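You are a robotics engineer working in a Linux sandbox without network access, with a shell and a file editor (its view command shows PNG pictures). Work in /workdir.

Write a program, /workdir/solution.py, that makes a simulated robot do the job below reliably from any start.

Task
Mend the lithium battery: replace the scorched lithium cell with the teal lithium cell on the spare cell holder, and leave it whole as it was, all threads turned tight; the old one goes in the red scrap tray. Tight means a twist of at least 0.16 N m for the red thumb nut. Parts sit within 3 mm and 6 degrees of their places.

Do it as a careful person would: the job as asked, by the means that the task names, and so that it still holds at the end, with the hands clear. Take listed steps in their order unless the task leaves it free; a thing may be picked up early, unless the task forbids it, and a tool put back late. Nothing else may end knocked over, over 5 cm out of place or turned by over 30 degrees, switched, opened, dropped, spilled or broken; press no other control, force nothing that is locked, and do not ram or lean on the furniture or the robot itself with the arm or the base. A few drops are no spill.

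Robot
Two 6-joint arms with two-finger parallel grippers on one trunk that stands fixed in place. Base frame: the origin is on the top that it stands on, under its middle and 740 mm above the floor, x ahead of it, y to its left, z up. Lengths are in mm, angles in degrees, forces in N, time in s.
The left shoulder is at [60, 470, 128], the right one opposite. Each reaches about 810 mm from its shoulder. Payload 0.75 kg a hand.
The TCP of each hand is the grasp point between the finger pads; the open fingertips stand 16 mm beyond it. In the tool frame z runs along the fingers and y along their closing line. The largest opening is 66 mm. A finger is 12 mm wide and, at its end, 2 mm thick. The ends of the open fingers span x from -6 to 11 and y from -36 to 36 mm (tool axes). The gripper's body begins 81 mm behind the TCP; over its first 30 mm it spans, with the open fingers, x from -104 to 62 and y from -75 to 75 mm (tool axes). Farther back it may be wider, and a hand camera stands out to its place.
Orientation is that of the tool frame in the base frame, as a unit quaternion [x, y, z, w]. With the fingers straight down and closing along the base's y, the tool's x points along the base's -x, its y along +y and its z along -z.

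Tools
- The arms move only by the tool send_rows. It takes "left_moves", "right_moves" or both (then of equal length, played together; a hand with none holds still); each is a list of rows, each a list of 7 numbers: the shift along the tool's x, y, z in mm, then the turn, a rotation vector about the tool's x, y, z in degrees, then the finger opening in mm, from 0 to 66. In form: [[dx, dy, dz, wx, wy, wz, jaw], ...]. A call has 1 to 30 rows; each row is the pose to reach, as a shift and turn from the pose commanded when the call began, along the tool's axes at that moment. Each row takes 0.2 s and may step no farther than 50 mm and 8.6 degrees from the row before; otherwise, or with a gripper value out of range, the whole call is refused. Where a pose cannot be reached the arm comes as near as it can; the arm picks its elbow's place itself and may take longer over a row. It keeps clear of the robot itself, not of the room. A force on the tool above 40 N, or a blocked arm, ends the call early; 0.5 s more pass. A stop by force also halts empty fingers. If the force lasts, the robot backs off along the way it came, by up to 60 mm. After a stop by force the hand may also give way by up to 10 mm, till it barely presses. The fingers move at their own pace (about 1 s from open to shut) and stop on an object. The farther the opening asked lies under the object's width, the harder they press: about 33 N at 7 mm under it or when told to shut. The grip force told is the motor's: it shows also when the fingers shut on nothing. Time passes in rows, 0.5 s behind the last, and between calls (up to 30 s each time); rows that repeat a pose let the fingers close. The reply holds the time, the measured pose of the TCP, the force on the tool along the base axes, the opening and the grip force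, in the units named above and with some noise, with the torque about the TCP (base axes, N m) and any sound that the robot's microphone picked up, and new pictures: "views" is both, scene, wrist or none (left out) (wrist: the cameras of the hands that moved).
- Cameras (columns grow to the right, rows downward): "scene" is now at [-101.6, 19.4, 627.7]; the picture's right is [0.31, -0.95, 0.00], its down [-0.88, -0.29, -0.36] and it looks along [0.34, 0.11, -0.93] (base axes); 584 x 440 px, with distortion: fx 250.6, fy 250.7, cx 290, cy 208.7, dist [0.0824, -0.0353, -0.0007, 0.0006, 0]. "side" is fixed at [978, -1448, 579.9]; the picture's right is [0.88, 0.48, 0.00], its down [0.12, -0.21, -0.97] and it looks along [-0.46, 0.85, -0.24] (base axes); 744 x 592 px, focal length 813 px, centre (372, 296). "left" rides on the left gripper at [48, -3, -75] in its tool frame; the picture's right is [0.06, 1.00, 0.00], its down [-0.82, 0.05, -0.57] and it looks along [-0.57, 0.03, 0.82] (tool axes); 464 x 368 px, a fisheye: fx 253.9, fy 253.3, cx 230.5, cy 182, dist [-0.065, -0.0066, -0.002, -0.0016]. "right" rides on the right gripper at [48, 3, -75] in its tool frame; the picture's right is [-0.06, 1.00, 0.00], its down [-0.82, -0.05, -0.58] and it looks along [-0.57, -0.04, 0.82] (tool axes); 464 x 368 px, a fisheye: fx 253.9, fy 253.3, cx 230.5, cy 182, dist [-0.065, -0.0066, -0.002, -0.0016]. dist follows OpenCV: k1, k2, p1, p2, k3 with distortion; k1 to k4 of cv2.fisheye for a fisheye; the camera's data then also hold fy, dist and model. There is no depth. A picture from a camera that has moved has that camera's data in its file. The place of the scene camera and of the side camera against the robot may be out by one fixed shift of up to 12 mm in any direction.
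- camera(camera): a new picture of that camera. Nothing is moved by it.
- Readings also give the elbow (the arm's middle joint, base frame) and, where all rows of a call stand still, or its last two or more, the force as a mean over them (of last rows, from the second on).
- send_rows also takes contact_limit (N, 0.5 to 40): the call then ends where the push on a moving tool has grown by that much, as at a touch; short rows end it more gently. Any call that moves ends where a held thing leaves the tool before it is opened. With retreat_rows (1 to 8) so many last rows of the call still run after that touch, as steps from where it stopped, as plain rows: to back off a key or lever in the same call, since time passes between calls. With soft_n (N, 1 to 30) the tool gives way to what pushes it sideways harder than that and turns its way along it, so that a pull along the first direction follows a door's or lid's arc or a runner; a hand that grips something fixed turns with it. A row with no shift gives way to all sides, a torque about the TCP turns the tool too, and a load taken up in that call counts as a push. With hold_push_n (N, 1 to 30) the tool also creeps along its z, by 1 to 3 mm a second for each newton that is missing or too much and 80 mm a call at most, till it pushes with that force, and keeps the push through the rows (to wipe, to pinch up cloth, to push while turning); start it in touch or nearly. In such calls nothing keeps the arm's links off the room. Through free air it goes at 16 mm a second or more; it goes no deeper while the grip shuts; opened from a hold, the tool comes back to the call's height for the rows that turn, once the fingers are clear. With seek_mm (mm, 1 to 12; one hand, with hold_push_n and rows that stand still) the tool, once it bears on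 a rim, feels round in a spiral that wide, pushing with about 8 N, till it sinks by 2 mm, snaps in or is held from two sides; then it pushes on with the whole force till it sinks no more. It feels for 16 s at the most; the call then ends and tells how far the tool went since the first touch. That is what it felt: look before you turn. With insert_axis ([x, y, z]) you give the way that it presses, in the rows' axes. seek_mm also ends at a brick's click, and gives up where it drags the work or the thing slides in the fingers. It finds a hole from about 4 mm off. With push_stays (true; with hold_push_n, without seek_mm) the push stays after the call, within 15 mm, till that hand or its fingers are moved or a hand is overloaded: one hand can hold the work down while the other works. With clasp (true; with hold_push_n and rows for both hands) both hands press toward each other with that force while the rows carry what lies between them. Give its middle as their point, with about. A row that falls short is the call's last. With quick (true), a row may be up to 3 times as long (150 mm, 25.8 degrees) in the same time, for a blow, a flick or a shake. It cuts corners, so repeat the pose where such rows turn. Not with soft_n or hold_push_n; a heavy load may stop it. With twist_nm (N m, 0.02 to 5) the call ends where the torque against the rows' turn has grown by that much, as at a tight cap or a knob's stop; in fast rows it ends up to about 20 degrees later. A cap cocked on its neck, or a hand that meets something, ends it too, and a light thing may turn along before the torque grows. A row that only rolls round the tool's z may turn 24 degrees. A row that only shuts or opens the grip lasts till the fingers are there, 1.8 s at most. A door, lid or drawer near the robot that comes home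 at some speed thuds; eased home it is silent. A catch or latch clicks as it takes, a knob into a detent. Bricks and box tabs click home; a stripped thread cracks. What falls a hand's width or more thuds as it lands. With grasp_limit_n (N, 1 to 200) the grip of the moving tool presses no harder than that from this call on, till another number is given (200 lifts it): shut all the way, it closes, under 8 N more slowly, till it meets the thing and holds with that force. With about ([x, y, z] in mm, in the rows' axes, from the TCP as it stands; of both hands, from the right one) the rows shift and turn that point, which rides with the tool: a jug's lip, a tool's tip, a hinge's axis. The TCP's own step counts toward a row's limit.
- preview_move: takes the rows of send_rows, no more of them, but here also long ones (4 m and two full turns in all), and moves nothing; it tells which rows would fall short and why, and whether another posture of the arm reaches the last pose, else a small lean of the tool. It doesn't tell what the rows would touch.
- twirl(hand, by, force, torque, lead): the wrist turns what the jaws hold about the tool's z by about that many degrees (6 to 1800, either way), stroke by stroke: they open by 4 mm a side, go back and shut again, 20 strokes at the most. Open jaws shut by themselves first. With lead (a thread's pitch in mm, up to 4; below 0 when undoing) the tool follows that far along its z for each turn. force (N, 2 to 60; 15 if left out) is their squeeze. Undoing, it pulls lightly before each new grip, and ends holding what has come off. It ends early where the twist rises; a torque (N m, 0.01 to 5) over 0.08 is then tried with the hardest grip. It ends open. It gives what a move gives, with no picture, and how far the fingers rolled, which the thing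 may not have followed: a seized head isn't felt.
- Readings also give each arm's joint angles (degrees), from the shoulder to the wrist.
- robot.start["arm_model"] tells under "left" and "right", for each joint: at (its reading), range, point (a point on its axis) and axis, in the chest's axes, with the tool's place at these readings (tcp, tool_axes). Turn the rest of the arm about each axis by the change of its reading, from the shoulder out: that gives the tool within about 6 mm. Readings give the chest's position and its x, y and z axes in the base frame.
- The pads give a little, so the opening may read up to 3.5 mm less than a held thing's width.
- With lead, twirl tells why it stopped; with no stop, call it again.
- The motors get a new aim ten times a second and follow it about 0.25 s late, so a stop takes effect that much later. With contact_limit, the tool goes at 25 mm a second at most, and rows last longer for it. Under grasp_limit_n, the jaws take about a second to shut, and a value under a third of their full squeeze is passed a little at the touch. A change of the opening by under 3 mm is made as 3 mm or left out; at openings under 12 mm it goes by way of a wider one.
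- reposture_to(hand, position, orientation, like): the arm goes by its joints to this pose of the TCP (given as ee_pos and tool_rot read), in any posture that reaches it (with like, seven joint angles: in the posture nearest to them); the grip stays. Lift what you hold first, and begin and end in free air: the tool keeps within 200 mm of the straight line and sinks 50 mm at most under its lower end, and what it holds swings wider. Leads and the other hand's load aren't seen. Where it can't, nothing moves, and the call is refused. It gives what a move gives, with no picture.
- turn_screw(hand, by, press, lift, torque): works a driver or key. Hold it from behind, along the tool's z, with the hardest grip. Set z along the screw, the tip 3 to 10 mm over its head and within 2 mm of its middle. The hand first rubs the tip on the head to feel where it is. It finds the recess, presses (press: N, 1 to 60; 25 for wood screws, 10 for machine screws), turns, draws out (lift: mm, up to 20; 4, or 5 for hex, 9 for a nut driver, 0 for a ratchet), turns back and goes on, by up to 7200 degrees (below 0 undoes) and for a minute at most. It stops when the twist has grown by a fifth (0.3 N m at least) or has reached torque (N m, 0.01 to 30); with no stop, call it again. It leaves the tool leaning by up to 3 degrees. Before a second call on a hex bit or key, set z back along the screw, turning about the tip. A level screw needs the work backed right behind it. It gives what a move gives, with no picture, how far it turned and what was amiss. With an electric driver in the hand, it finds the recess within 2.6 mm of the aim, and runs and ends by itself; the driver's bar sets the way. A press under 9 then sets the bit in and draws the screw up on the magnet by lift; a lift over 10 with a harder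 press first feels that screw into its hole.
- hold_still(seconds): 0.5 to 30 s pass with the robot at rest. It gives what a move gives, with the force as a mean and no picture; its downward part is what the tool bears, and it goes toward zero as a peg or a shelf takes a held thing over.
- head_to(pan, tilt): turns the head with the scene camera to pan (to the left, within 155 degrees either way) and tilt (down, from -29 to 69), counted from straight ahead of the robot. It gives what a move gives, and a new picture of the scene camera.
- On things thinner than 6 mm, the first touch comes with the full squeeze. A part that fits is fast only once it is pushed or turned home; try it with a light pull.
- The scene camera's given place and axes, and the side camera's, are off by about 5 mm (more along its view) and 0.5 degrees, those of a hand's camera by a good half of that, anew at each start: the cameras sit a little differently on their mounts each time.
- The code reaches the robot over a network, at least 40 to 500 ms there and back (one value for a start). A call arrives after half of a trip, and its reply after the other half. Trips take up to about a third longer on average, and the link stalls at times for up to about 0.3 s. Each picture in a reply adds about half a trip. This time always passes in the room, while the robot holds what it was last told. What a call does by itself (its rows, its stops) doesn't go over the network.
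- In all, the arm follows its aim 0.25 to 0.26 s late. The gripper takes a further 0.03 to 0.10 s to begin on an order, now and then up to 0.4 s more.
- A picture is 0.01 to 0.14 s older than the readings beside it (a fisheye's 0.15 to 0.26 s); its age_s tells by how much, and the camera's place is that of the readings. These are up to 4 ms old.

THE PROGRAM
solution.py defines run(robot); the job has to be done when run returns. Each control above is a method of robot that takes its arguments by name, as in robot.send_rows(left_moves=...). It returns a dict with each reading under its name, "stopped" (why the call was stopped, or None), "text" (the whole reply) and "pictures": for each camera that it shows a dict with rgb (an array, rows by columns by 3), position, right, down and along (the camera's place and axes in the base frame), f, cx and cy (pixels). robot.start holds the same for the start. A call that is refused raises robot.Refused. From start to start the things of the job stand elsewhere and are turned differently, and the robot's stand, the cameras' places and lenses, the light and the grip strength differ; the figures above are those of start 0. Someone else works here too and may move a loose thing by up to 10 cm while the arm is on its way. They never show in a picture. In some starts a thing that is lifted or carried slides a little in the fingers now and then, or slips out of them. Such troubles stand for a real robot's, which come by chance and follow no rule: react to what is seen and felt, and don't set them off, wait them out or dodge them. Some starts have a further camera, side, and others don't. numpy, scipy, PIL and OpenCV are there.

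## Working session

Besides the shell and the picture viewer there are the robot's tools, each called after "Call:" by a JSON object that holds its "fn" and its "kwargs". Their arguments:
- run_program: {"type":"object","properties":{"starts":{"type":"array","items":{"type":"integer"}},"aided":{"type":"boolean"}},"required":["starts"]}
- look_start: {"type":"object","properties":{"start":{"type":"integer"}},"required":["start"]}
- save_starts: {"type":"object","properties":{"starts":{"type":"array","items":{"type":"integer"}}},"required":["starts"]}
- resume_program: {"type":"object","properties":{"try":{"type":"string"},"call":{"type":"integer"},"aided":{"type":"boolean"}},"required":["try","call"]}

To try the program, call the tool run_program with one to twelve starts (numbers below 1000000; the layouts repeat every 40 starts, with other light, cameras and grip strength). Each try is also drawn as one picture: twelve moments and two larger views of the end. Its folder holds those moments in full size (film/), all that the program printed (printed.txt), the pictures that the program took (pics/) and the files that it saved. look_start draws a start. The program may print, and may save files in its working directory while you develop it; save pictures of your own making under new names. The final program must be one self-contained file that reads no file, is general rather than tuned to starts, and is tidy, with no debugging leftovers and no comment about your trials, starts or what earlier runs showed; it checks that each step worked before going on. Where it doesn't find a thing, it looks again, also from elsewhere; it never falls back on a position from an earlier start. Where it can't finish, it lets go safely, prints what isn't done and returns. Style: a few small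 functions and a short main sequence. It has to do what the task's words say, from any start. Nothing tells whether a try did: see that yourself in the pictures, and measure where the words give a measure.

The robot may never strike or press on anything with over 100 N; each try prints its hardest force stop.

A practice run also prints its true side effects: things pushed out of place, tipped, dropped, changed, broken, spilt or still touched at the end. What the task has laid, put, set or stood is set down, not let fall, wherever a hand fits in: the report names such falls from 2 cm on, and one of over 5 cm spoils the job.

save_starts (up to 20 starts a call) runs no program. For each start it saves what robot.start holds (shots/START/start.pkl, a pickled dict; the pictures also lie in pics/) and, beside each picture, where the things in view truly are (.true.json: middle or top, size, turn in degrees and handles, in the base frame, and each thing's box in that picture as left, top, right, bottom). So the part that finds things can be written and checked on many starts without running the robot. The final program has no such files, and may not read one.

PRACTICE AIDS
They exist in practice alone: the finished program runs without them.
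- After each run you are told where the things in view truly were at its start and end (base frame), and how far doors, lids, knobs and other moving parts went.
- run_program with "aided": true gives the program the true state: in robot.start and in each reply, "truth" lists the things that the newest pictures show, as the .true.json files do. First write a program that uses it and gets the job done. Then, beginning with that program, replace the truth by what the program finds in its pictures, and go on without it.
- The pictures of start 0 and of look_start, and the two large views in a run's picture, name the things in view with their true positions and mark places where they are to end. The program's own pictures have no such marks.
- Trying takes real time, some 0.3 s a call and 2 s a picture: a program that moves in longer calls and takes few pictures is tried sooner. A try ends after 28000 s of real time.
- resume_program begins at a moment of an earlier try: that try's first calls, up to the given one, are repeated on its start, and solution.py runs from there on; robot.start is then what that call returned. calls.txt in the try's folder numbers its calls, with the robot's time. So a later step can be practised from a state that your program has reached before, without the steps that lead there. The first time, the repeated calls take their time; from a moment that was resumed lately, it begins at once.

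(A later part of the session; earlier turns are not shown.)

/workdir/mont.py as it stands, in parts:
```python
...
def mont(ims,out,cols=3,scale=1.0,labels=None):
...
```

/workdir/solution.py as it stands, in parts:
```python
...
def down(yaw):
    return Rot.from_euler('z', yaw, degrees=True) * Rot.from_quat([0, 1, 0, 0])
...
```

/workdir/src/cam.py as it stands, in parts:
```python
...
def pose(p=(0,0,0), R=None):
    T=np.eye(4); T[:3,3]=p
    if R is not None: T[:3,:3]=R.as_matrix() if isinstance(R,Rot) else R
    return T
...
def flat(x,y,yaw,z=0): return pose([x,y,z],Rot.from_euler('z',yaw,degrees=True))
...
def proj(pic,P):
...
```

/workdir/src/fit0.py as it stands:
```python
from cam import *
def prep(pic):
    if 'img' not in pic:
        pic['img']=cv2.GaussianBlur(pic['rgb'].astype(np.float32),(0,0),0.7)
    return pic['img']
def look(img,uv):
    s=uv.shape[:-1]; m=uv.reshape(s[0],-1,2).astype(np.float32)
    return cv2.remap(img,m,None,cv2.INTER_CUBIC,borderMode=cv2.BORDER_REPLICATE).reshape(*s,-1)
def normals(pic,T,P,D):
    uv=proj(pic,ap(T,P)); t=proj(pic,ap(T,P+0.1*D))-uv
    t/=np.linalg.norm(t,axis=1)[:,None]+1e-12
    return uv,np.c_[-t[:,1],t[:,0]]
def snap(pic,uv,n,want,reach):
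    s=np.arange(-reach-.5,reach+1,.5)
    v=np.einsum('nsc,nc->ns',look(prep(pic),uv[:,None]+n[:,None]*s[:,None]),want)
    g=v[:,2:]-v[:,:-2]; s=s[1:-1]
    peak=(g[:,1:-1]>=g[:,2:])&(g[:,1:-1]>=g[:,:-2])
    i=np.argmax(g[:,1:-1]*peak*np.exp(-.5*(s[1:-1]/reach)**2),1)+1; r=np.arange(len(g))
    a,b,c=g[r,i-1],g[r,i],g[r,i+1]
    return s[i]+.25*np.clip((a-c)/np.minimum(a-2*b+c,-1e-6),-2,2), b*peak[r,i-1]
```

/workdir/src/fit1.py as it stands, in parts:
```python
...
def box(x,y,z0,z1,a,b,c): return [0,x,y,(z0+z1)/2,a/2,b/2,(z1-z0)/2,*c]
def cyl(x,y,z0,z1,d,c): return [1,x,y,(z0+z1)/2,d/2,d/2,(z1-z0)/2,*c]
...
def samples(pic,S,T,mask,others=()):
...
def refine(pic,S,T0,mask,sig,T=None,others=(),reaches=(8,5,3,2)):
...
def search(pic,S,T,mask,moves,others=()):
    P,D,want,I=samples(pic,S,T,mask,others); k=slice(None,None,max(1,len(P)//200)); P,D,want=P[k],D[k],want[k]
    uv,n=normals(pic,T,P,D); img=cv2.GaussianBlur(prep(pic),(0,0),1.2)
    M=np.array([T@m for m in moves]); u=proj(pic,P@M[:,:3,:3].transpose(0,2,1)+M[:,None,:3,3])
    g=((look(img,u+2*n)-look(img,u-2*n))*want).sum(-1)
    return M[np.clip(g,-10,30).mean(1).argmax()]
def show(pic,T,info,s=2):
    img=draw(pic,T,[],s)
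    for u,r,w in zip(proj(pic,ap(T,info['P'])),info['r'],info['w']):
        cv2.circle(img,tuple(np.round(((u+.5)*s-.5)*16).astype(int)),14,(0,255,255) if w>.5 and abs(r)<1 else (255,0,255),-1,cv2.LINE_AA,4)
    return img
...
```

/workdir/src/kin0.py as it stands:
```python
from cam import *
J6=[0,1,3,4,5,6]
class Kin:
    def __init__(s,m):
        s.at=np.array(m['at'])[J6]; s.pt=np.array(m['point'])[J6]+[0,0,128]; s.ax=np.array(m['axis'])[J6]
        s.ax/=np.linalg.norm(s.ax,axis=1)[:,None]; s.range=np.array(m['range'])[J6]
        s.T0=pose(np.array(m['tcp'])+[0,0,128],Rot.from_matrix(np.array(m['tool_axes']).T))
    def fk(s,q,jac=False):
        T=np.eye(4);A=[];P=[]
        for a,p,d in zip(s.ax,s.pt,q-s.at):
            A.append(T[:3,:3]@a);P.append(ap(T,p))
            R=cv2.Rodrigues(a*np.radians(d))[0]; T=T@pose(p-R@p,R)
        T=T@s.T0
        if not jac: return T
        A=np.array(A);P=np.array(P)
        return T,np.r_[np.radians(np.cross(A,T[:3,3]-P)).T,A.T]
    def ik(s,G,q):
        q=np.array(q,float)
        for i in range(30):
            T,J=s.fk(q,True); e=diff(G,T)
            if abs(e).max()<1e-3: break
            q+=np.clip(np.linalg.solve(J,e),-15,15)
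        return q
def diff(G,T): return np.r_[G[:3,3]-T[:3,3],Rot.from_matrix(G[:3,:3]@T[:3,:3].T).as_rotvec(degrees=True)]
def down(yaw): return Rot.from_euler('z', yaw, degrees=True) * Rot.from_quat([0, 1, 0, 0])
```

View /workdir/v/m.png

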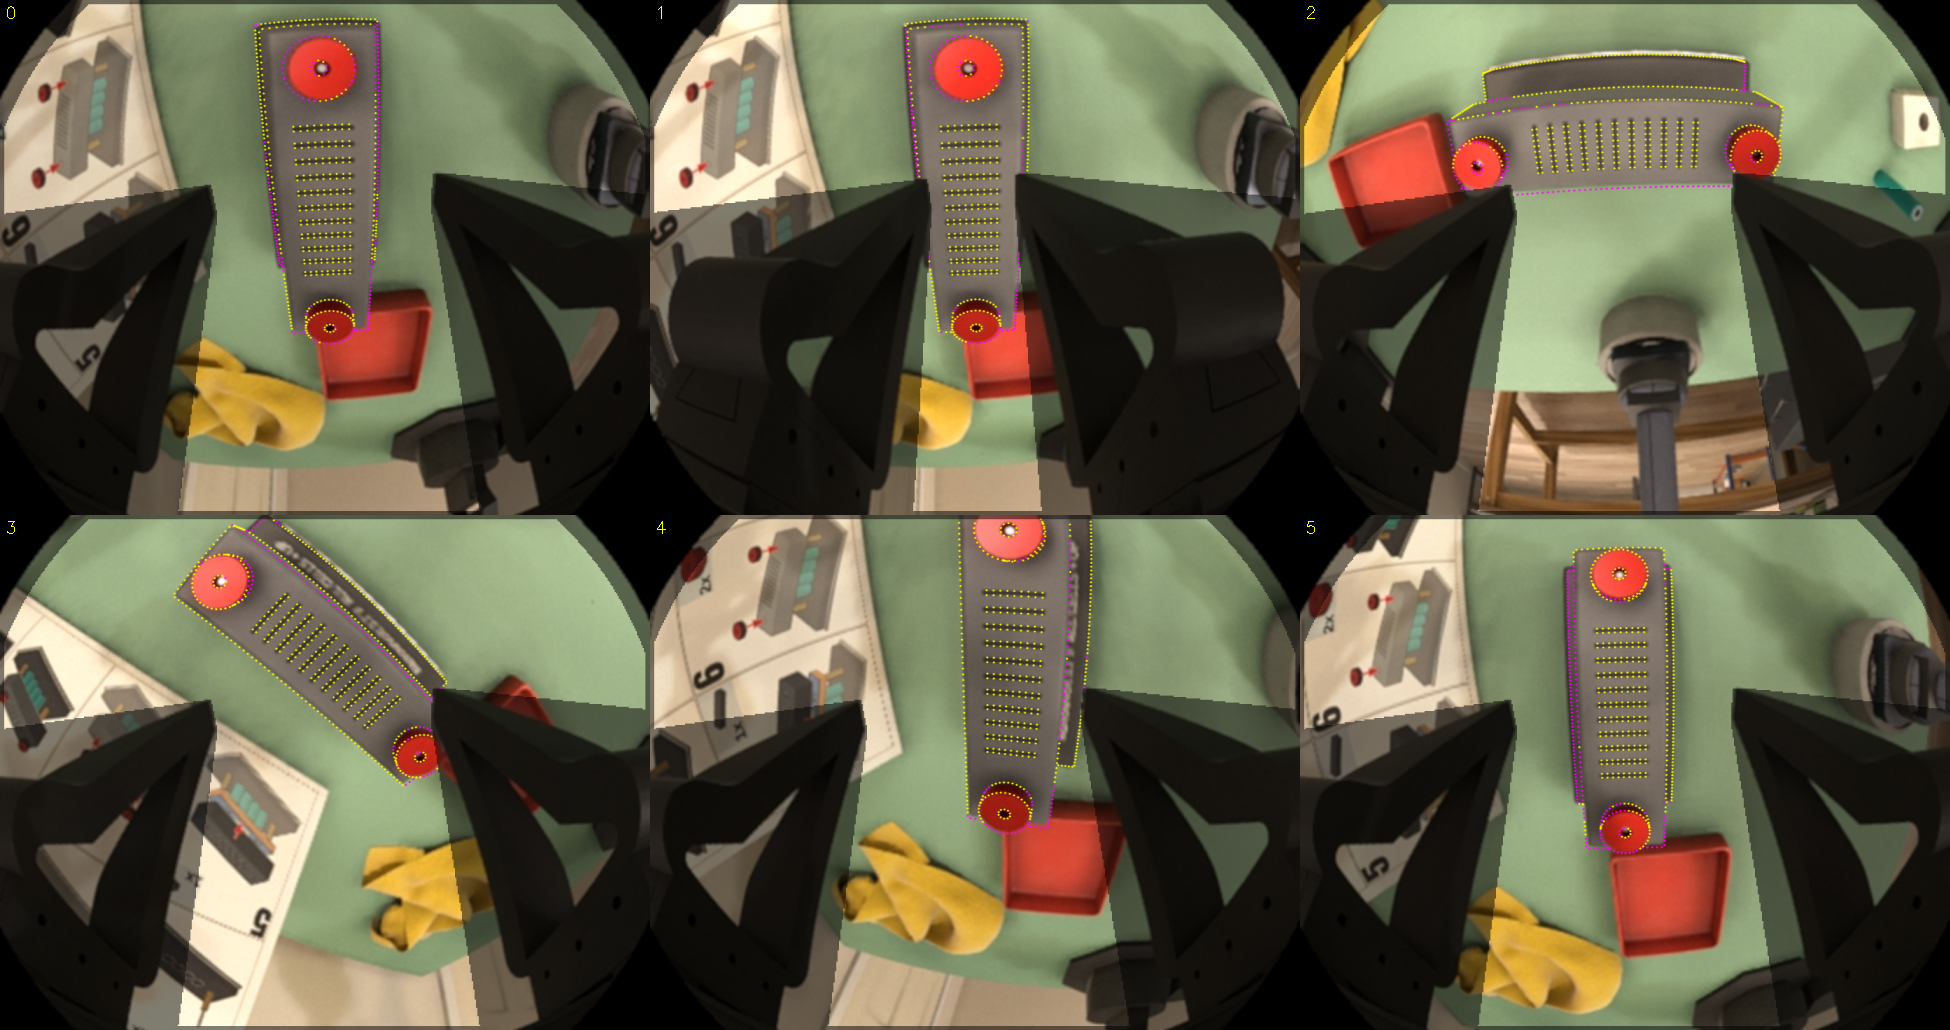

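```bash
cd /workdir; cat > src/bundle.py <<'E'
from fit1 import *
def bundle(views,model,g,rounds=4,reaches=(3,2.5,2,1.5,1.5,1.5),gsig=3.,intr=False,verbose=True):
    # views: list of [pic,T,mask,others,(key)]; model(g,key)->solids
    names=list(g); x=np.array([g[k] for k in names],float); x0=x.copy(); xi=np.zeros(4)
    def pc(pic,xi): return dict(pic,f=pic['f']+xi[0],fy=pic['fy']+xi[0],cx=pic['cx']+xi[1],cy=pic['cy']+xi[2],dist=pic['dist']+[xi[3]*.01,0,0,0])
    for rd in range(rounds):
        reach=reaches[rd]; obs=[]
        for v in views:
            pic,T,mask,others,key=v; prep(pic); pic=pc(pic,xi); S=np.array(model(dict(zip(names,x)),key))
            P,D,want,I=samples(pic,S,T,mask,others); uv,n=normals(pic,T,P,D); s,gr=snap(pic,uv,n,want,reach)
            obs.append(((P-S[I,1:4])/S[I,4:7],I,uv+s[:,None]*n,n,np.clip((gr-3)/10,0,1)))
        for it in range(3):
            m=len(x)+4; Hs=np.diag(np.r_[np.full(len(x),1/gsig**2),np.full(4,1e-2 if intr else 1e8)]); bs=Hs@np.r_[x-x0,xi]; back=[];R=[];cache={}
            for v,(U,I,goal,n,w) in zip(views,obs):
                key=v[4]
                if key not in cache: cache[key]=[np.array(model(dict(zip(names,x+e*.01)),key)) for e in np.r_[np.zeros((1,len(x))),np.eye(len(x))]]
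                Ss=cache[key]
                f=lambda T,S,xi:((proj(pc(v[0],xi),ap(T,S[I,1:4]+U*S[I,4:7]))-goal)*n).sum(1)
                r=f(v[1],Ss[0],xi); k=w/(1+(r/(reach/4))**2); R.append(r[w>.5])
                A=np.stack([(f(v[1]@ex(e*.01),Ss[0],xi)-r)/.01 for e in np.eye(6)],1)
                B=np.stack([(f(v[1],S,xi)-r)/.01 for S in Ss[1:]]+[(f(v[1],Ss[0],xi+e*.01)-r)/.01 for e in np.eye(4)],1)
                Ai=np.linalg.inv(A.T@(A*k[:,None])+np.eye(6)*.1); AB=A.T@(B*k[:,None]); a=A.T@(k*r)
                Hs+=B.T@(B*k[:,None])-AB.T@Ai@AB; bs+=B.T@(k*r)-AB.T@Ai@a; back.append((Ai,AB,a))
            dx=-np.linalg.solve(Hs,bs); x+=dx[:-4]; xi+=dx[-4:]
            for v,(Ai,AB,a) in zip(views,back): v[1]=v[1]@ex(-Ai@(a+AB@dx))
        R=np.concatenate(R)
        if verbose and rd in(0,rounds-1): print(' '.join('%s=%.2f'%z for z in zip(names,x)),xi,'med %.3f in %.2f'%(np.median(abs(R)),np.mean(abs(R)<.7)))
    return dict(zip(names,x))
E
cat > ana3.py <<'E'
import sys; sys.path[:0]=['src','.']
from bundle import *; from mont import mont
F=pickle.load(open('v/fits.pkl','rb'))
def model(g,key):
    return [box(0,0,g['hz'],96,g['hl'],g['hw'],GREY)]+[box(g['sp']*i,0,96,96.2,g['sw'],g['sl'],BLACK) for i in range(-5,6)]+[s for x in (-60,60) for s in (cyl(x,0,g['n0'],g['n1'],g['nd'],RED),cyl(x,0,g['n1'],g['n1']+.1,g['nh'],BLACK))]+[box(0,0,0,g['bz'],g['bl'],g['bw'],DARK)]
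g=dict(hz=60,hl=154,hw=42,sp=7,sw=2,sl=24,n0=101,n1=109,nd=24,nh=5.5,bz=20,bl=170,bw=70)
for run in ('runs/004_start18','runs/004_start7'):
  for h in ('left','right'):
    V=[[l['rep']['pictures'][l['side']],T,mask,(),0] for d,l,B,T,mask,info in F if d==run and l['side']==h]
    print(run,h); g1=bundle(V,model,g,5); bundle(V,model,g1,2,(1.5,1.5),intr=True)
E
time python3 ana3.py
```

```text
runs/004_start18 left
hz=59.62 hl=154.05 hw=41.52 sp=7.01 sw=2.02 sl=24.12 n0=101.47 n1=109.02 nd=23.20 nh=5.24 bz=25.12 bl=167.99 bw=70.49 [-0.  0.  0. -0.] med 0.210 in 0.86
hz=56.42 hl=152.40 hw=41.13 sp=7.01 sw=2.02 sl=23.96 n0=101.28 n1=108.91 nd=23.14 nh=5.39 bz=25.02 bl=170.03 bw=71.10 [ 0.  0. -0. -0.] med 0.155 in 0.95
hz=57.19 hl=151.86 hw=40.84 sp=6.99 sw=2.01 sl=23.78 n0=101.01 n1=108.55 nd=23.11 nh=5.38 bz=27.33 bl=167.79 bw=69.89 [ 3.62  0.23 -0.48 -1.01] med 0.154 in 0.95
hz=57.31 hl=151.53 hw=40.74 sp=6.99 sw=2.01 sl=23.89 n0=100.93 n1=108.41 nd=23.10 nh=5.39 bz=28.16 bl=166.93 bw=69.43 [ 5.44  0.25 -0.66 -1.25] med 0.151 in 0.96
runs/004_start18 right
hz=58.18 hl=153.68 hw=41.30 sp=7.00 sw=2.07 sl=23.95 n0=101.72 n1=108.91 nd=23.25 nh=5.01 bz=24.47 bl=167.17 bw=70.45 [-0.  0.  0. -0.] med 0.237 in 0.85
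hz=55.31 hl=152.57 hw=40.88 sp=7.01 sw=2.06 sl=24.00 n0=101.69 n1=108.87 nd=23.16 nh=5.28 bz=23.80 bl=170.76 bw=71.36 [-0. -0.  0. -0.] med 0.146 in 0.96
hz=55.39 hl=152.62 hw=40.83 sp=7.00 sw=2.06 sl=24.04 n0=101.64 n1=108.81 nd=23.16 nh=5.29 bz=24.08 bl=170.87 bw=71.27 [-0.36 -0.15 -0.6  -0.44] med 0.144 in 0.96
hz=55.43 hl=152.65 hw=40.83 sp=7.00 sw=2.06 sl=23.99 n0=101.63 n1=108.80 nd=23.16 nh=5.30 bz=24.10 bl=170.98 bw=71.30 [-0.74 -0.24 -0.94 -0.53] med 0.143 in 0.96
runs/004_start7 left
hz=59.88 hl=154.96 hw=41.80 sp=7.05 sw=2.05 sl=24.97 n0=102.47 n1=110.71 nd=23.28 nh=4.97 bz=24.35 bl=165.21 bw=70.82 [-0.  0.  0. -0.] med 0.226 in 0.86
hz=58.70 hl=155.47 hw=41.76 sp=7.12 sw=2.08 sl=23.98 n0=103.28 n1=111.32 nd=22.63 nh=5.37 bz=26.65 bl=160.43 bw=71.09 [-0.  0.  0. -0.] med 0.170 in 0.94
hz=59.24 hl=155.41 hw=41.61 sp=7.11 sw=2.07 sl=23.58 n0=103.24 n1=111.04 nd=22.53 nh=5.29 bz=27.59 bl=158.97 bw=70.56 [ 1.64  0.69 -0.34 -1.02] med 0.165 in 0.95
hz=59.06 hl=155.57 hw=41.67 sp=7.12 sw=2.08 sl=23.98 n0=103.35 n1=111.06 nd=22.51 nh=5.30 bz=27.24 bl=159.44 bw=70.80 [ 1.    1.05 -0.31 -1.03] med 0.165 in 0.95
runs/004_start7 right
hz=57.84 hl=153.16 hw=41.21 sp=7.00 sw=2.01 sl=23.75 n0=101.44 n1=108.95 nd=23.16 nh=5.03 bz=24.50 bl=169.18 bw=70.81 [-0.  0.  0. -0.] med 0.207 in 0.88
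hz=56.27 hl=152.44 hw=40.97 sp=7.01 sw=2.01 sl=23.99 n0=101.37 n1=108.95 nd=23.10 nh=5.15 bz=23.94 bl=170.68 bw=71.40 [ 0.  0.  0. -0.] med 0.156 in 0.94
hz=56.80 hl=151.93 hw=40.79 sp=7.00 sw=2.00 sl=23.95 n0=101.13 n1=108.65 nd=23.08 nh=5.16 bz=24.87 bl=169.74 bw=70.76 [ 2.06  0.88  0.16 -0.7 ] med 0.155 in 0.95
hz=56.81 hl=151.65 hw=40.69 sp=6.99 sw=2.00 sl=23.92 n0=101.03 n1=108.52 nd=23.08 nh=5.18 bz=25.42 bl=169.16 bw=70.40 [ 3.35  1.18  0.31 -0.91] med 0.151 in 0.95
real	0m12.338s
user	0m11.679s
sys	0m0.832s
```

```bash
cd /workdir; python3 - <<'E'
import sys; sys.path[:0]=['src','.']
from bundle import *; from mont import mont
F=pickle.load(open('v/fits.pkl','rb'))
V=[f for f in F if f[0]=='runs/004_start7' and f[1]['side']=='left']
ims=[show(f[1]['rep']['pictures']['left'],f[3],f[5],3)[:750,300:1100] for f in (V[1],V[12],V[15],V[26])]
mont(ims,'v/m.png',2,1)
E
```

```text
(no output)
```

View /workdir/v/m.png

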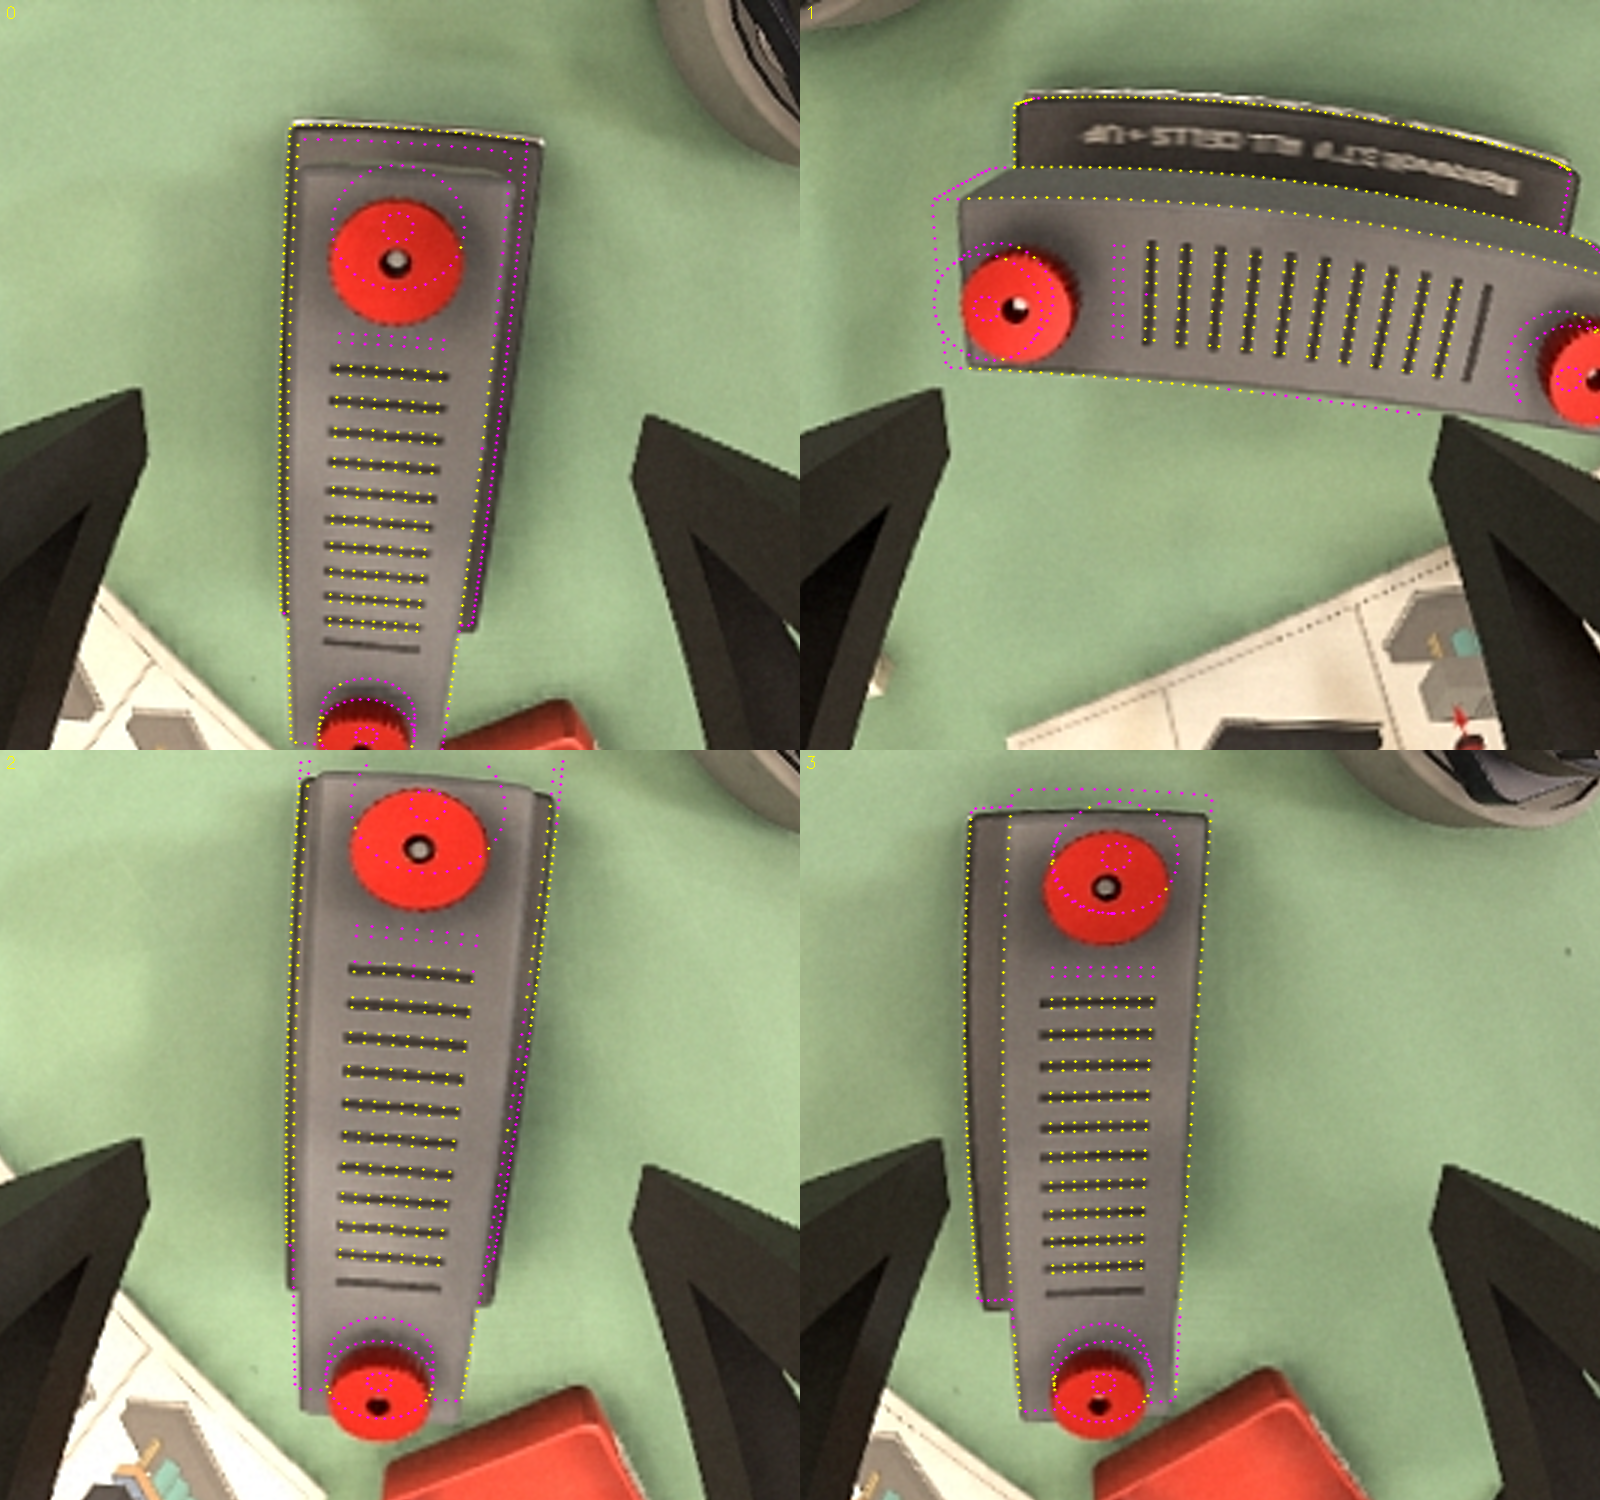

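```bash
cd /workdir; cat > ana4.py <<'E'
import sys; sys.path[:0]=['src','.']
from bundle import *; from mont import mont
C0={'left':ex([47.6,-2.8,-75.3,-28.07,-26.44,83.62]),'right':ex([47.5,2.75,-75.3,-26.86,-28.52,90.2])}
F=pickle.load(open('v/fits.pkl','rb'))
A=[box(0,0,56.3,96,152.5,41,GREY)]+[s for x in (-60,60) for s in (cyl(x,0,101.5,108.9,23.15,RED),cyl(x,0,108.9,109,5.3,BLACK))]+[box(0,0,0,24,170.6,71.3,DARK)]
S=np.array(A+[box(7*i,0,96,96.2,2,24,BLACK) for i in range(-5,6)]);A=np.array(A)
out=[]
for d,l,B,T,mask,info in F:
    h=l['side'];pic=l['rep']['pictures'][h]
    T=search(pic,A,T,mask,[flat(x,y,0) for x in np.arange(-9,10,1.5) for y in (-1.5,0,1.5)])
    T,_=refine(pic,A,T,mask,[10,10,10,5,5,5],reaches=(5,3))
    T,info=refine(pic,S,T,mask,[10,10,10,5,5,5],reaches=(3,2,2,1.5))
    out.append((d,l,B,T,mask,info))
pickle.dump(out,open('v/fits2.pkl','wb'))
E
python3 ana4.py; cat > ana5.py <<'E'
import sys; sys.path[:0]=['src','.']
from bundle import *; from mont import mont
C0={'left':ex([47.6,-2.8,-75.3,-28.07,-26.44,83.62]),'right':ex([47.5,2.75,-75.3,-26.86,-28.52,90.2])}
F=pickle.load(open('v/fits2.pkl','rb'))
for run in ('runs/004_start18','runs/004_start7'):
  st=pickle.load(open(run+'/start.pkl','rb'))
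  for h in ('left','right'):
    V=[f for f in F if f[0]==run and f[1]['side']==h]; K=Kin(st['arm_model'][h])
    Q=[K.ik(pose(f[1]['p'],f[1]['R']),f[1]['q'][J6]) for f in V]
    def res(v):
        return np.array([diff(f[2]@flat(*v[12:15])@inv(f[3])@inv(pose(v[:3])@C0[h]@ex(np.r_[0,0,0,v[3:6]])),K.fk(q+v[6:12])) for f,q in zip(V,Q)])
    r=least_squares(lambda v:np.r_[(res(v)/[.5,.5,.5,.3,.3,.2]).ravel(),v/[3,3,3,.4,.4,.4,3,3,3,3,3,3,.3,.3,.3]],np.zeros(15),loss='soft_l1',diff_step=None,jac='3-point')
    R=res(r.x); print(run,h,r.x,'\n rms',np.sqrt((R**2).mean(0)))
    if run.endswith('18') and h=='right' or run.endswith('7') and h=='left':
        qp=Q[0]
        for f,e,q in zip(V,R,Q): print('  ',f[1]['tag'].ljust(5),'%.2f'%f[5]['q'],e,'dq',q-qp, np.array(f[1]['rep'][h+'_wrist_force'])); qp=q
E
python3 ana5.py
```

```text
runs/004_start18 left [-2.12 -2.21 -0.32 -0.26 -0.24 -0.13 -0.28  0.31 -0.29  0.99  0.37  0.88  0.04  0.01  0.06] 
 rms [0.28 0.24 0.33 0.21 0.12 0.07]
runs/004_start18 right [-1.11 -0.18  0.8  -0.24  0.2   0.09 -0.65 -0.78  0.55  1.05  0.25 -2.29 -0.1   0.03  0.  ] 
 rms [0.28 0.36 0.38 0.18 0.14 0.06]
   first 0.87 [ 0.25 -0.14 -0.12 -0.02  0.04 -0.02] dq [0. 0. 0. 0. 0. 0.] [-0.8 -3.4 -1.9]
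         0.86 [-0.17  0.05  0.04  0.09 -0.1   0.02] dq [  0.02  -0.09  12.82   0.06 -12.12  -0.33] [ 6.6 20.   3.3]
   jaw   0.86 [-0.12  0.14 -0.04  0.13 -0.    0.12] dq [ 0.08 -0.08  0.23 -0.   -0.15 -0.16] [ 7.7 19.7  3.2]
   jaw   0.86 [ 0.03  0.11 -0.18  0.08 -0.02  0.07] dq [-0.01 -0.12  0.07  0.2  -0.06 -0.02] [4.1 9.6 0.2]
   jaw   0.87 [ 0.22  0.21 -0.36  0.05 -0.02 -0.04] dq [ 0.07 -0.09 -0.12 -0.2   0.31 -0.09] [-0.7 -3.6 -6.9]
   jaw   0.85 [-0.13  0.19 -0.24  0.1   0.02  0.05] dq [-0.   -0.02 -0.08  0.05 -0.05  0.08] [ 2.1  5.9 -2.5]
   roll  0.79 [-0.62  0.29  0.25 -0.07 -0.21  0.09] dq [  0.44   2.72  -9.46  -0.06   4.65 -28.71] [ -7.1 -19.9  -8. ]
   roll  0.87 [-0.17  0.2   0.19 -0.24 -0.12  0.1 ] dq [  0.11   1.69  -1.08   0.41   0.75 -30.78] [ -6.3 -21.3  -5.8]
   roll  0.89 [-0.06  0.35  0.27 -0.22 -0.31 -0.11] dq [ -0.02   0.     0.93  -0.19  -0.71 -29.51] [ 1.2  1.1 -0.1]
   roll  0.86 [-0.08  0.25  0.22 -0.09 -0.03  0.1 ] dq [ 0.1  -0.02  0.03 -0.24  0.13 44.63] [ 1.4  2.6 -0.5]
   roll  0.89 [-0.22 -0.07  0.06 -0.02  0.03 -0.03] dq [-0.03 -0.12 -0.13  0.33  0.11 45.28] [0.7 4.9 0.3]
   roll  0.94 [ 0.33  0.27  0.08 -0.12  0.18 -0.03] dq [-0.24  0.06 -0.25  0.11  0.3  44.47] [-2.4 -4.7 -5.5]
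   roll  0.91 [ 0.5   0.32  0.1  -0.4   0.38 -0.02] dq [ 0.16 -0.03 -0.4  -0.46  0.25 45.7 ] [-1.7 -3.7 -3.8]
   roll  0.96 [ 0.26 -0.01  0.11 -0.1   0.16 -0.13] dq [ -0.01  -0.01   0.31   0.34  -0.51 -45.09] [ 1.4  4.2 -0.8]
   roll  0.88 [ 0.03 -0.12 -0.09  0.16 -0.06 -0.02] dq [  0.06  -0.11   0.56  -0.11  -0.35 -44.79] [ 5.1 14.3  1.4]
   shift 0.89 [ 0.03 -0.37  0.05  0.1  -0.05  0.01] dq [ 0.06  0.76 -4.24  0.03  2.3  -0.1 ] [ -7.6 -21.9  -7.8]
   shift 0.89 [-0.13 -0.24  0.17  0.19  0.    0.03] dq [ 0.02  0.11  2.82 -0.08 -1.59 -0.31] [3.8 9.5 6.3]
   shift 0.88 [-0.17  0.03 -0.23  0.14 -0.05  0.  ] dq [-0.41 -2.27  5.57  0.06 -1.92 -0.57] [ 7.3 22.6  4.8]
   shift 0.88 [-0.05 -0.15 -0.18  0.05 -0.01  0.03] dq [ 0.05 -0.07 -3.38  0.08  1.09  0.54] [ -3.8 -12.4  -6.1]
   shift 0.87 [ 0.4  -0.39  0.17  0.08  0.07  0.01] dq [ 1.28  0.09 -0.16 -0.02  0.06  1.12] [-0.9 -4.7 -0.1]
   shift 0.88 [-0.2  -0.27  0.02  0.08 -0.1   0.03] dq [-0.95  1.21 -1.01 -0.18  0.68 -0.8 ] [ -6.5 -16.6  -4.7]
   shift 0.85 [-0.02 -0.08  0.01  0.19  0.07  0.06] dq [-1.15  1.35 -1.89 -0.05  0.69 -1.15] [ -8.  -20.2  -8.1]
   shift 0.89 [-0.06 -0.16  0.16  0.04 -0.02 -0.05] dq [ 0.82 -0.04  2.09  0.27 -1.29  0.35] [ 7.  16.4  4.5]
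   shift 0.92 [ 0.09  0.03  0.82 -0.2   0.14 -0.03] dq [ 4.96 -2.51  2.63 -0.31 -0.56  5.19] [ 6.8 23.1  6. ]
   shift 0.84 [ 0.06  0.03 -0.2  -0.18 -0.07 -0.01] dq [-9.34  1.96 -6.89  0.44  2.92 -8.73] [ -9.5 -20.1  -7.4]
   tilt  0.90 [-0.2  -0.01  0.22  0.12  0.16 -0.04] dq [ 10.19  -1.81  10.29 -14.71  -8.14   9.73] [ 6.4 22.6  3.7]
   tilt  0.86 [ 0.17 -0.08 -0.07 -0.12 -0.07  0.07] dq [-10.97   3.51 -12.01  28.58  12.77  -8.79] [-10.1 -20.8  -8.4]
   tilt  0.88 [-0.03  0.1  -0.28 -0.08  0.14 -0.07] dq [  6.75  18.28 -30.61 -18.07  23.58   2.61] [ -3.  -10.1  -0.6]
   tilt  0.92 [-0.66 -0.31 -0.68  0.57 -0.24 -0.09] dq [ -2.9  -30.24  55.91   8.36 -52.42  -2.03] [ 6.6 19.6  2.7]
   up    0.93 [ 0.76 -1.66 -1.5   0.31  0.21 -0.1 ] dq [  1.    17.78 -55.16  -3.88  47.83   2.13] [ -5.5 -16.4 -10.2]
runs/004_start7 left [-0.33 -0.08  4.04 -0.43  0.11  0.06  2.02 -1.1   1.48  0.5  -4.83  0.8   0.11  0.27 -1.3 ] 
 rms [0.31 0.3  0.35 0.13 0.09 0.06]
   first 0.85 [ 0.01  0.06 -0.2  -0.06  0.16  0.06] dq [0. 0. 0. 0. 0. 0.] [-4.6 17.7 -7.6]
         0.93 [-0.09 -0.07 -0.18 -0.09 -0.02 -0.02] dq [ 0.17  0.58  9.19  1.14 -9.91  0.78] [ 0.2 -3.4  8.1]
   jaw   0.93 [ 0.13 -0.26 -0.27  0.01  0.    0.01] dq [-0.   -0.07  0.43 -0.   -0.36 -0.  ] [-0.1 -3.7  5.3]
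   jaw   0.92 [-0.06  0.02 -0.31 -0.09 -0.02 -0.03] dq [-0.03  0.12 -0.1   0.03  0.09 -0.04] [-0.4  5.3  2.2]
   jaw   0.91 [-0.15  0.01 -0.28 -0.06 -0.05 -0.04] dq [ 0.    0.    0.03 -0.   -0.04  0.  ] [-1.2  6.9 -1. ]
   jaw   0.93 [-0.08  0.03 -0.36  0.05  0.   -0.02] dq [ 0.    0.02  0.    0.   -0.03  0.  ] [-1.9  7.2 -0.1]
   roll  0.93 [ 0.03  0.13  0.17 -0.33  0.02  0.07] dq [-1.99 -1.05  3.26 -0.   -0.3  27.38] [  5.6 -17.8   3.2]
   roll  0.91 [-0.09  0.29  0.28 -0.23  0.06 -0.  ] dq [-0.21 -0.87  0.04  0.25 -0.   16.72] [ 1.4 -6.3 -5.7]
   roll  0.92 [ 0.02  0.15  0.09 -0.24  0.08 -0.02] dq [-0.24 -0.08 -0.08  0.16  0.19  0.07] [ 0.9 -6.  -4.4]
   roll  0.91 [-0.07  0.44  0.05 -0.17  0.01 -0.01] dq [-0.   -0.79 -0.14 -0.33  0.04 -1.18] [ 1.2 -1.9 -8.5]
   roll  0.94 [-0.08 -0.06 -0.04  0.07  0.03 -0.09] dq [  0.27  -0.26  -0.61   0.11   0.36 -45.02] [ 0.9 -0.2 -6.5]
   roll  1.00 [-0.31  0.21  0.31 -0.19 -0.14 -0.1 ] dq [  0.1    0.01  -0.18  -0.06   0.1  -45.82] [ 0.8 -5.9 -0.9]
   roll  0.99 [ 0.32  0.05  0.42 -0.02  0.23  0.04] dq [ -0.22  -0.06   0.1    0.36  -0.27 -44.8 ] [  2.6 -10.9   4.5]
   roll  1.00 [-0.3   0.09  0.37 -0.18 -0.21  0.01] dq [ 0.17 -0.01  0.26 -0.61  0.04 45.01] [ 2.4 -6.2  2.5]
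   roll  0.99 [ 0.   -0.07 -0.15  0.09 -0.02  0.03] dq [ 0.01 -0.07  0.37  0.22 -0.15 45.16] [ 1.5 -2.4  2.2]
   shift 0.92 [ 0.19 -0.08  0.09  0.05 -0.01 -0.04] dq [-1.03  0.05  0.74  0.01 -0.09 -0.93] [  2.6 -10.    4.7]
   shift 0.98 [ 0.18 -0.25  0.09  0.08  0.04 -0.05] dq [ 0.76 -0.07  0.06  0.01  0.01  0.76] [-0.8  7.6 -5. ]
   shift 0.96 [-0.11 -0.12 -0.01  0.06  0.03 -0.01] dq [ 1.27  0.93 -3.07 -0.03  0.85  1.17] [-3.7 17.5 -5.8]
   shift 0.91 [-0.13  0.05 -0.19  0.01 -0.07 -0.05] dq [-0.79  0.11  0.87  0.03 -0.28 -0.69] [ 0.4 -5.5  5.2]
   shift 0.93 [ 0.03 -0.47 -0.    0.1   0.02  0.12] dq [ 0.27 -0.63  3.55  0.   -1.17  0.01] [  6.  -18.9   2.5]
   shift 0.99 [ 0.12 -0.2   0.33  0.06 -0.01  0.06] dq [-0.42  0.   -1.56  0.11  0.37  0.08] [-0.8 -1.1 -8.5]
   shift 0.91 [ 0.17  0.37 -0.02  0.11 -0.12 -0.06] dq [-1.    0.11 -3.21  0.12  1.21 -0.85] [-5.2 12.2 -7.7]
   shift 0.92 [ 0.1  -0.09  0.08  0.11 -0.09  0.03] dq [ 0.43 -0.14  1.8  -0.04 -0.61 -0.08] [ 3.3 -8.9  6. ]
   shift 0.92 [-0.56 -0.57  0.58  0.02 -0.07  0.03] dq [ 3.91 -4.66  8.94 -0.19 -2.6   3.42] [  5.5 -18.3   3.2]
   shift 0.89 [ 0.3   0.83 -0.43  0.01 -0.05  0.09] dq [ -6.27   9.16 -17.48  -0.07   5.53  -5.5 ] [-6.5 17.5 -7.8]
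   tilt  0.94 [-0.1  -0.59  0.49  0.2   0.1  -0.06] dq [  6.81  -9.73  20.   -10.45 -17.91   9.69] [  4.4 -17.2   2.7]
   tilt  0.88 [ 0.4   0.51 -0.75 -0.08  0.02 -0.02] dq [ -7.7   12.   -22.3   19.01  29.92 -10.26] [-8.1 18.6 -7.3]
   tilt  0.93 [ 0.89  0.01  0.65 -0.13 -0.11 -0.04] dq [ -2.05 -10.24  19.62   4.68 -25.66  -5.72] [  7.4 -17.8   2.8]
   tilt  0.88 [-0.24  0.08 -0.78  0.24  0.07  0.16] dq [ 10.62   8.44 -16.79 -24.01  22.59  13.55] [-3.6 18.  -7. ]
   up    0.92 [-0.93  0.3  -0.44  0.13 -0.15  0.04] dq [-4.74 -2.18 -9.6  10.52  5.14 -4.64] [-0.7 -0.8 -7.9]
runs/004_start7 right [-1.33 -0.08  1.42  0.01  0.26  0.15  0.05 -0.38  0.24 -0.09 -0.62 -0.79  0.03  0.02  0.07] 
 rms [0.31 0.42 0.27 0.17 0.16 0.11]
```

```bash
cd /workdir; cat > src/rec.py <<'E'

import pickle as _pickle, traceback as _tb
class Recorder:
    def __init__(s, robot):
        s.r, s.start, s.Refused, s.log, s.notes = robot, robot.start, robot.Refused, [], []
        s.npic = 0
        s.log.append(('start', {}, s.lean(robot.start)))
    def lean(s, rep):
        rep = dict(rep)
        rep['pictures'] = {k: {a: b for a, b in p.items() if a not in ('rgb', 'img')} for k, p in rep.get('pictures', {}).items()}
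        return rep
    def __getattr__(s, name):
        def call(**k):
            rep = getattr(s.r, name)(**k)
            s.log.append((name, k, s.lean(rep)))
            return rep
        return call
_run = run
def run(robot):
    global REC
    REC = Recorder(robot)
    try:
        _run(REC)
    except BaseException:
        _tb.print_exc(); print(_tb.format_exc())
    finally:
        _pickle.dump((REC.log, REC.notes), open('log.pkl', 'wb'))
E
cat > mk.py <<'E'
import sys,re
out=''
for f in sys.argv[1:]:
    s=open('/workdir/src/'+f+'.py').read()
    out+=re.sub(r'(?m)^from (cam|fit0|fit1|kin0|base0) import \*\n','',s)
open('/workdir/solution.py','w').write(out)
E
cat > src/exp2.py <<'E'
BAND=np.array([.1,.85,.35,.1,.2,.15])
class Arm:
    def __init__(s,robot,side):
        s.r,s.side,s.jaw=robot,side,66; s.K=Kin(robot.start['arm_model'][side]); s.take(robot.start); s.cmd=s.T.copy()
    def take(s,rep):
        s.rep=rep; h=s.side; s.T=pose(rep[h+'_ee_pos'],Rot.from_quat(rep[h+'_tool_rot'])); s.q=s.K.ik(s.T,np.array(rep[h+'_joint angles'])[J6]); return rep
    def send(s,G,hold=0,step=30,**k):
        v=lg(inv(s.cmd)@G); n=int(max(1,np.ceil(np.linalg.norm(v[:3])/step),np.ceil(np.linalg.norm(v[3:])/8)))
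        rows=[[*map(float,v*min(1,(i+1)/n)),s.jaw] for i in range(n+hold)]
        s.take(s.r.send_rows(**{s.side+'_moves':rows},**k)); s.cmd=G; s.qc=s.K.ik(G,s.q)
        REC.notes.append((len(REC.log)-1,s.side,s.qc,s.q))
def run(robot):
    rng=np.random.default_rng(0)
    for side,c in (('right',[200,-150,170]),('left',[150,50,200])):
        a=Arm(robot,side); G=pose(c,down(30 if side=='right' else -30))
        a.send(G)
        for i in range(6): print('hold',diff(a.T,G),a.qc-a.q); a.send(G)
        for mode in (0,1,2):
          for t in range(6):
            G=pose(c+rng.normal(size=3)*(15 if t%2 else 3),G[:3,:3]); qd=a.K.ik(G,a.q); print('mode',mode,'dq',qd-a.q)
            for i in range(4):
                e=qd-a.q
                if mode==0: qc=a.qc+e if i else qd
                elif mode==1: qc=qd+BAND*np.clip(e/.1,-1,1)
                else:
                    lag=a.qc-a.q; qc=qd+np.where(abs(e)<.06,lag*.5,np.where(lag*e>0,np.sign(e)*np.maximum(abs(lag),BAND*.7),np.sign(e)*BAND*.7))
                a.send(a.K.fk(qc)); print('   ',diff(a.T,G),'lag',a.qc-a.q,'e',qd-a.q)
        a.send(pose([300,430*(1 if side=='left' else -1),330],down(0)))
E
python3 mk.py cam kin0 exp2 rec
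```

```text
(no output)
```

Call:
{"fn": "run_program", "kwargs": {"starts": [9], "aided": true}}

```text
start 9: the program ran to its end; ended at 176 s after 160 calls; force stops 0; side effects: none; picture: runs/005_start9/film.png
truly, at the start (base frame, mm): battery base middle [257.0, 90.0, 52.0], turned -43.0 degrees; teal lithium cell middle [234.0, 111.0, 41.0], turned -43.0 degrees; teal lithium cell middle [250.0, 97.0, 41.0], turned -43.0 degrees; teal lithium cell middle [211.0, -175.0, 33.0], turned 108.0 degrees; teal lithium cell middle [280.0, 68.0, 41.0], turned -43.0 degrees; grey battery hood middle [257.0, 89.0, 78.0], turned -43.0 degrees; red thumb nut middle [214.0, 130.0, 102.0], turned -43.0 degrees; red thumb nut middle [301.0, 49.0, 102.0], turned -43.0 degrees; scorched lithium cell middle [265.0, 82.0, 41.0], turned -43.0 degrees; red scrap tray top [271.0, 272.0, 4.0], turned -88.0 degrees; red scrap tray middle [271.0, 272.0, 14.0], turned -88.0 degrees; yellow polishing cloth middle [423.0, 410.0, 18.0], its own corners [[497.0, 390.0, 1.0], [512.0, 474.0, 7.0], [339.0, 387.0, 1.0], [414.0, 284.0, 1.0]], 29% lying open; spare cell holder middle [264.0, -125.0, 11.0], turned -92.0 degrees
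truly, at the end (base frame, mm): battery base middle [257.0, 90.0, 52.0], turned -43.0 degrees; teal lithium cell middle [234.0, 111.0, 41.0], turned -43.0 degrees; teal lithium cell middle [250.0, 97.0, 41.0], turned -43.0 degrees; teal lithium cell middle [211.0, -175.0, 33.0], turned 108.0 degrees; teal lithium cell middle [280.0, 68.0, 41.0], turned -43.0 degrees; grey battery hood middle [257.0, 89.0, 78.0], turned -43.0 degrees; red thumb nut middle [214.0, 130.0, 102.0], turned -43.0 degrees; red thumb nut middle [301.0, 49.0, 102.0], turned -43.0 degrees; scorched lithium cell middle [265.0, 82.0, 41.0], turned -43.0 degrees; red scrap tray top [271.0, 272.0, 4.0], turned -88.0 degrees; yellow polishing cloth middle [423.0, 410.0, 18.0], its own corners [[497.0, 390.0, 1.0], [512.0, 474.0, 7.0], [339.0, 387.0, 1.0], [414.0, 284.0, 1.0]], 29% lying open; red scrap tray middle [271.0, 272.0, 14.0], turned -88.0 degrees; spare cell holder middle [264.0, -125.0, 11.0], turned -92.0 degrees
0.35 -1.82  0.12  0.69  0.26 -0.09] e [-0.26 -0.39 -0.13  0.14 -0.04 -0.12]
    [-1.17  0.45 -2.47  0.5   0.1   0.09] lag [-0.49 -2.04 -0.4   0.69 -0.   -0.34] e [-0.14 -0.22 -0.16 -0.01 -0.13 -0.23]
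    [ 0.93  1.15 -0.07  0.14  0.08  0.09] lag [-0.31 -1.95 -0.54  0.29 -0.24 -0.25] e [ 0.18  0.09 -0.14 -0.05 -0.1   0.08]
mode 2 dq [-1.19  1.68  1.32 -0.05 -3.15 -1.28]
    [ 0.62 -0.64 -1.88  0.27 -0.31 -0.02] lag [-0.42  0.28  0.33  0.51 -0.22 -0.35] e [-0.1  -0.31  0.09  0.36  0.02 -0.1 ]
    [ 0.92 -0.24 -4.18  0.47 -0.01 -0.02] lag [-0.36 -1.04  0.18  0.61  0.03 -0.27] e [ 0.06 -0.44 -0.16  0.11  0.14  0.08]
    [-0.68  0.36 -3.98  0.64  0.18 -0.02] lag [ 0.01 -1.44 -0.43  0.57  0.06  0.07] e [-0.06 -0.4  -0.18 -0.05 -0.08 -0.04]
    [-0.18 -0.64 -2.18  0.36  0.02 -0.02] lag [-0.06 -1.83 -0.28  0.34 -0.25 -0.02] e [-0.07 -0.39  0.15  0.05 -0.11 -0.05]
mode 2 dq [ 2.55 -3.11  0.39  0.06  2.36  2.57]
    [ 0.32 -0.14 -0.45 -0.12 -0.44  0.09] lag [-0.09 -1.74  0.02  0.59  0.45 -0.14] e [-0.16  0.1  -0.22  0.42  0.31 -0.25]
    [-1.98  0.96 -3.45  0.75  0.15  0.09] lag [-0.32  0.31 -0.51  0.55  0.24 -0.47] e [-0.23 -0.28 -0.27 -0.03 -0.22 -0.32]
    [-0.08  0.36 -2.15  0.55 -0.15  0.09] lag [-0.44 -0.89 -0.52  0.51 -0.37 -0.67] e [-0.12 -0.29 -0.01  0.24 -0.23 -0.2 ]
    [ 0.42 -0.84 -1.65  0.19 -0.17 -0.49] lag [-0.49 -1.18 -0.16  0.71 -0.33 -0.24] e [-0.06 -0.29  0.1   0.2   0.04  0.44]
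mode 2 dq [-2.5   2.66 -1.75  0.2  -1.06 -2.01]
    [ 0.09  0.92 -3.72  0.28  0.16  0.34] lag [-0.41  0.55 -0.89  0.61  0.05 -0.49] e [ 0.08 -0.05 -0.64 -0.1   0.38 -0.26]
    [ 1.39 -0.78 -1.22  0.13 -0.39  0.09] lag [ 0.04  0.02 -0.75  0.34  0.21 -0.62] e [-0.03 -0.25  0.13  0.41  0.07 -0.13]
    [-0.51 -0.08 -1.92  0.47 -0.01 -0.38] lag [-0.1  -0.92  0.35  0.45 -0.03 -0.36] e [-0.12 -0.33  0.11  0.11 -0.24  0.26]
    [-0.61  0.12 -2.12  0.58 -0.04 -0.02] lag [-0.24 -1.28  0.46  0.6  -0.46 -0.03] e [-0.15 -0.36  0.11  0.16 -0.32 -0.13]
mode 2 dq [ 2.46  0.47 -2.37  0.16  1.33  2.48]
    [-0.49  1.   -4.42  0.67  0.29 -0.02] lag [ 0.11  0.31 -0.68  0.42  0.15  0.16] e [ 0.04 -0.28 -0.43 -0.18  0.01  0.05]
    [ 0.81 -0.7  -1.72  0.46 -0.48 -0.02] lag [-0.11 -1.04 -0.36  0.48 -0.18 -0.05] e [-0.16 -0.45  0.32  0.55 -0.26 -0.13]
    [ 0.61 -1.2  -3.32  0.35 -0.45 -0.02] lag [-0.28 -1.51  0.28  0.98 -0.04 -0.25] e [-0.18 -0.46  0.04  0.5   0.15 -0.15]
    [-1.79 -0.7  -3.42  0.42  0.24 -0.02] lag [-0.45 -1.91  0.08  0.81  0.15 -0.41] e [-0.17 -0.41 -0.06 -0.17  0.01 -0.15]
```

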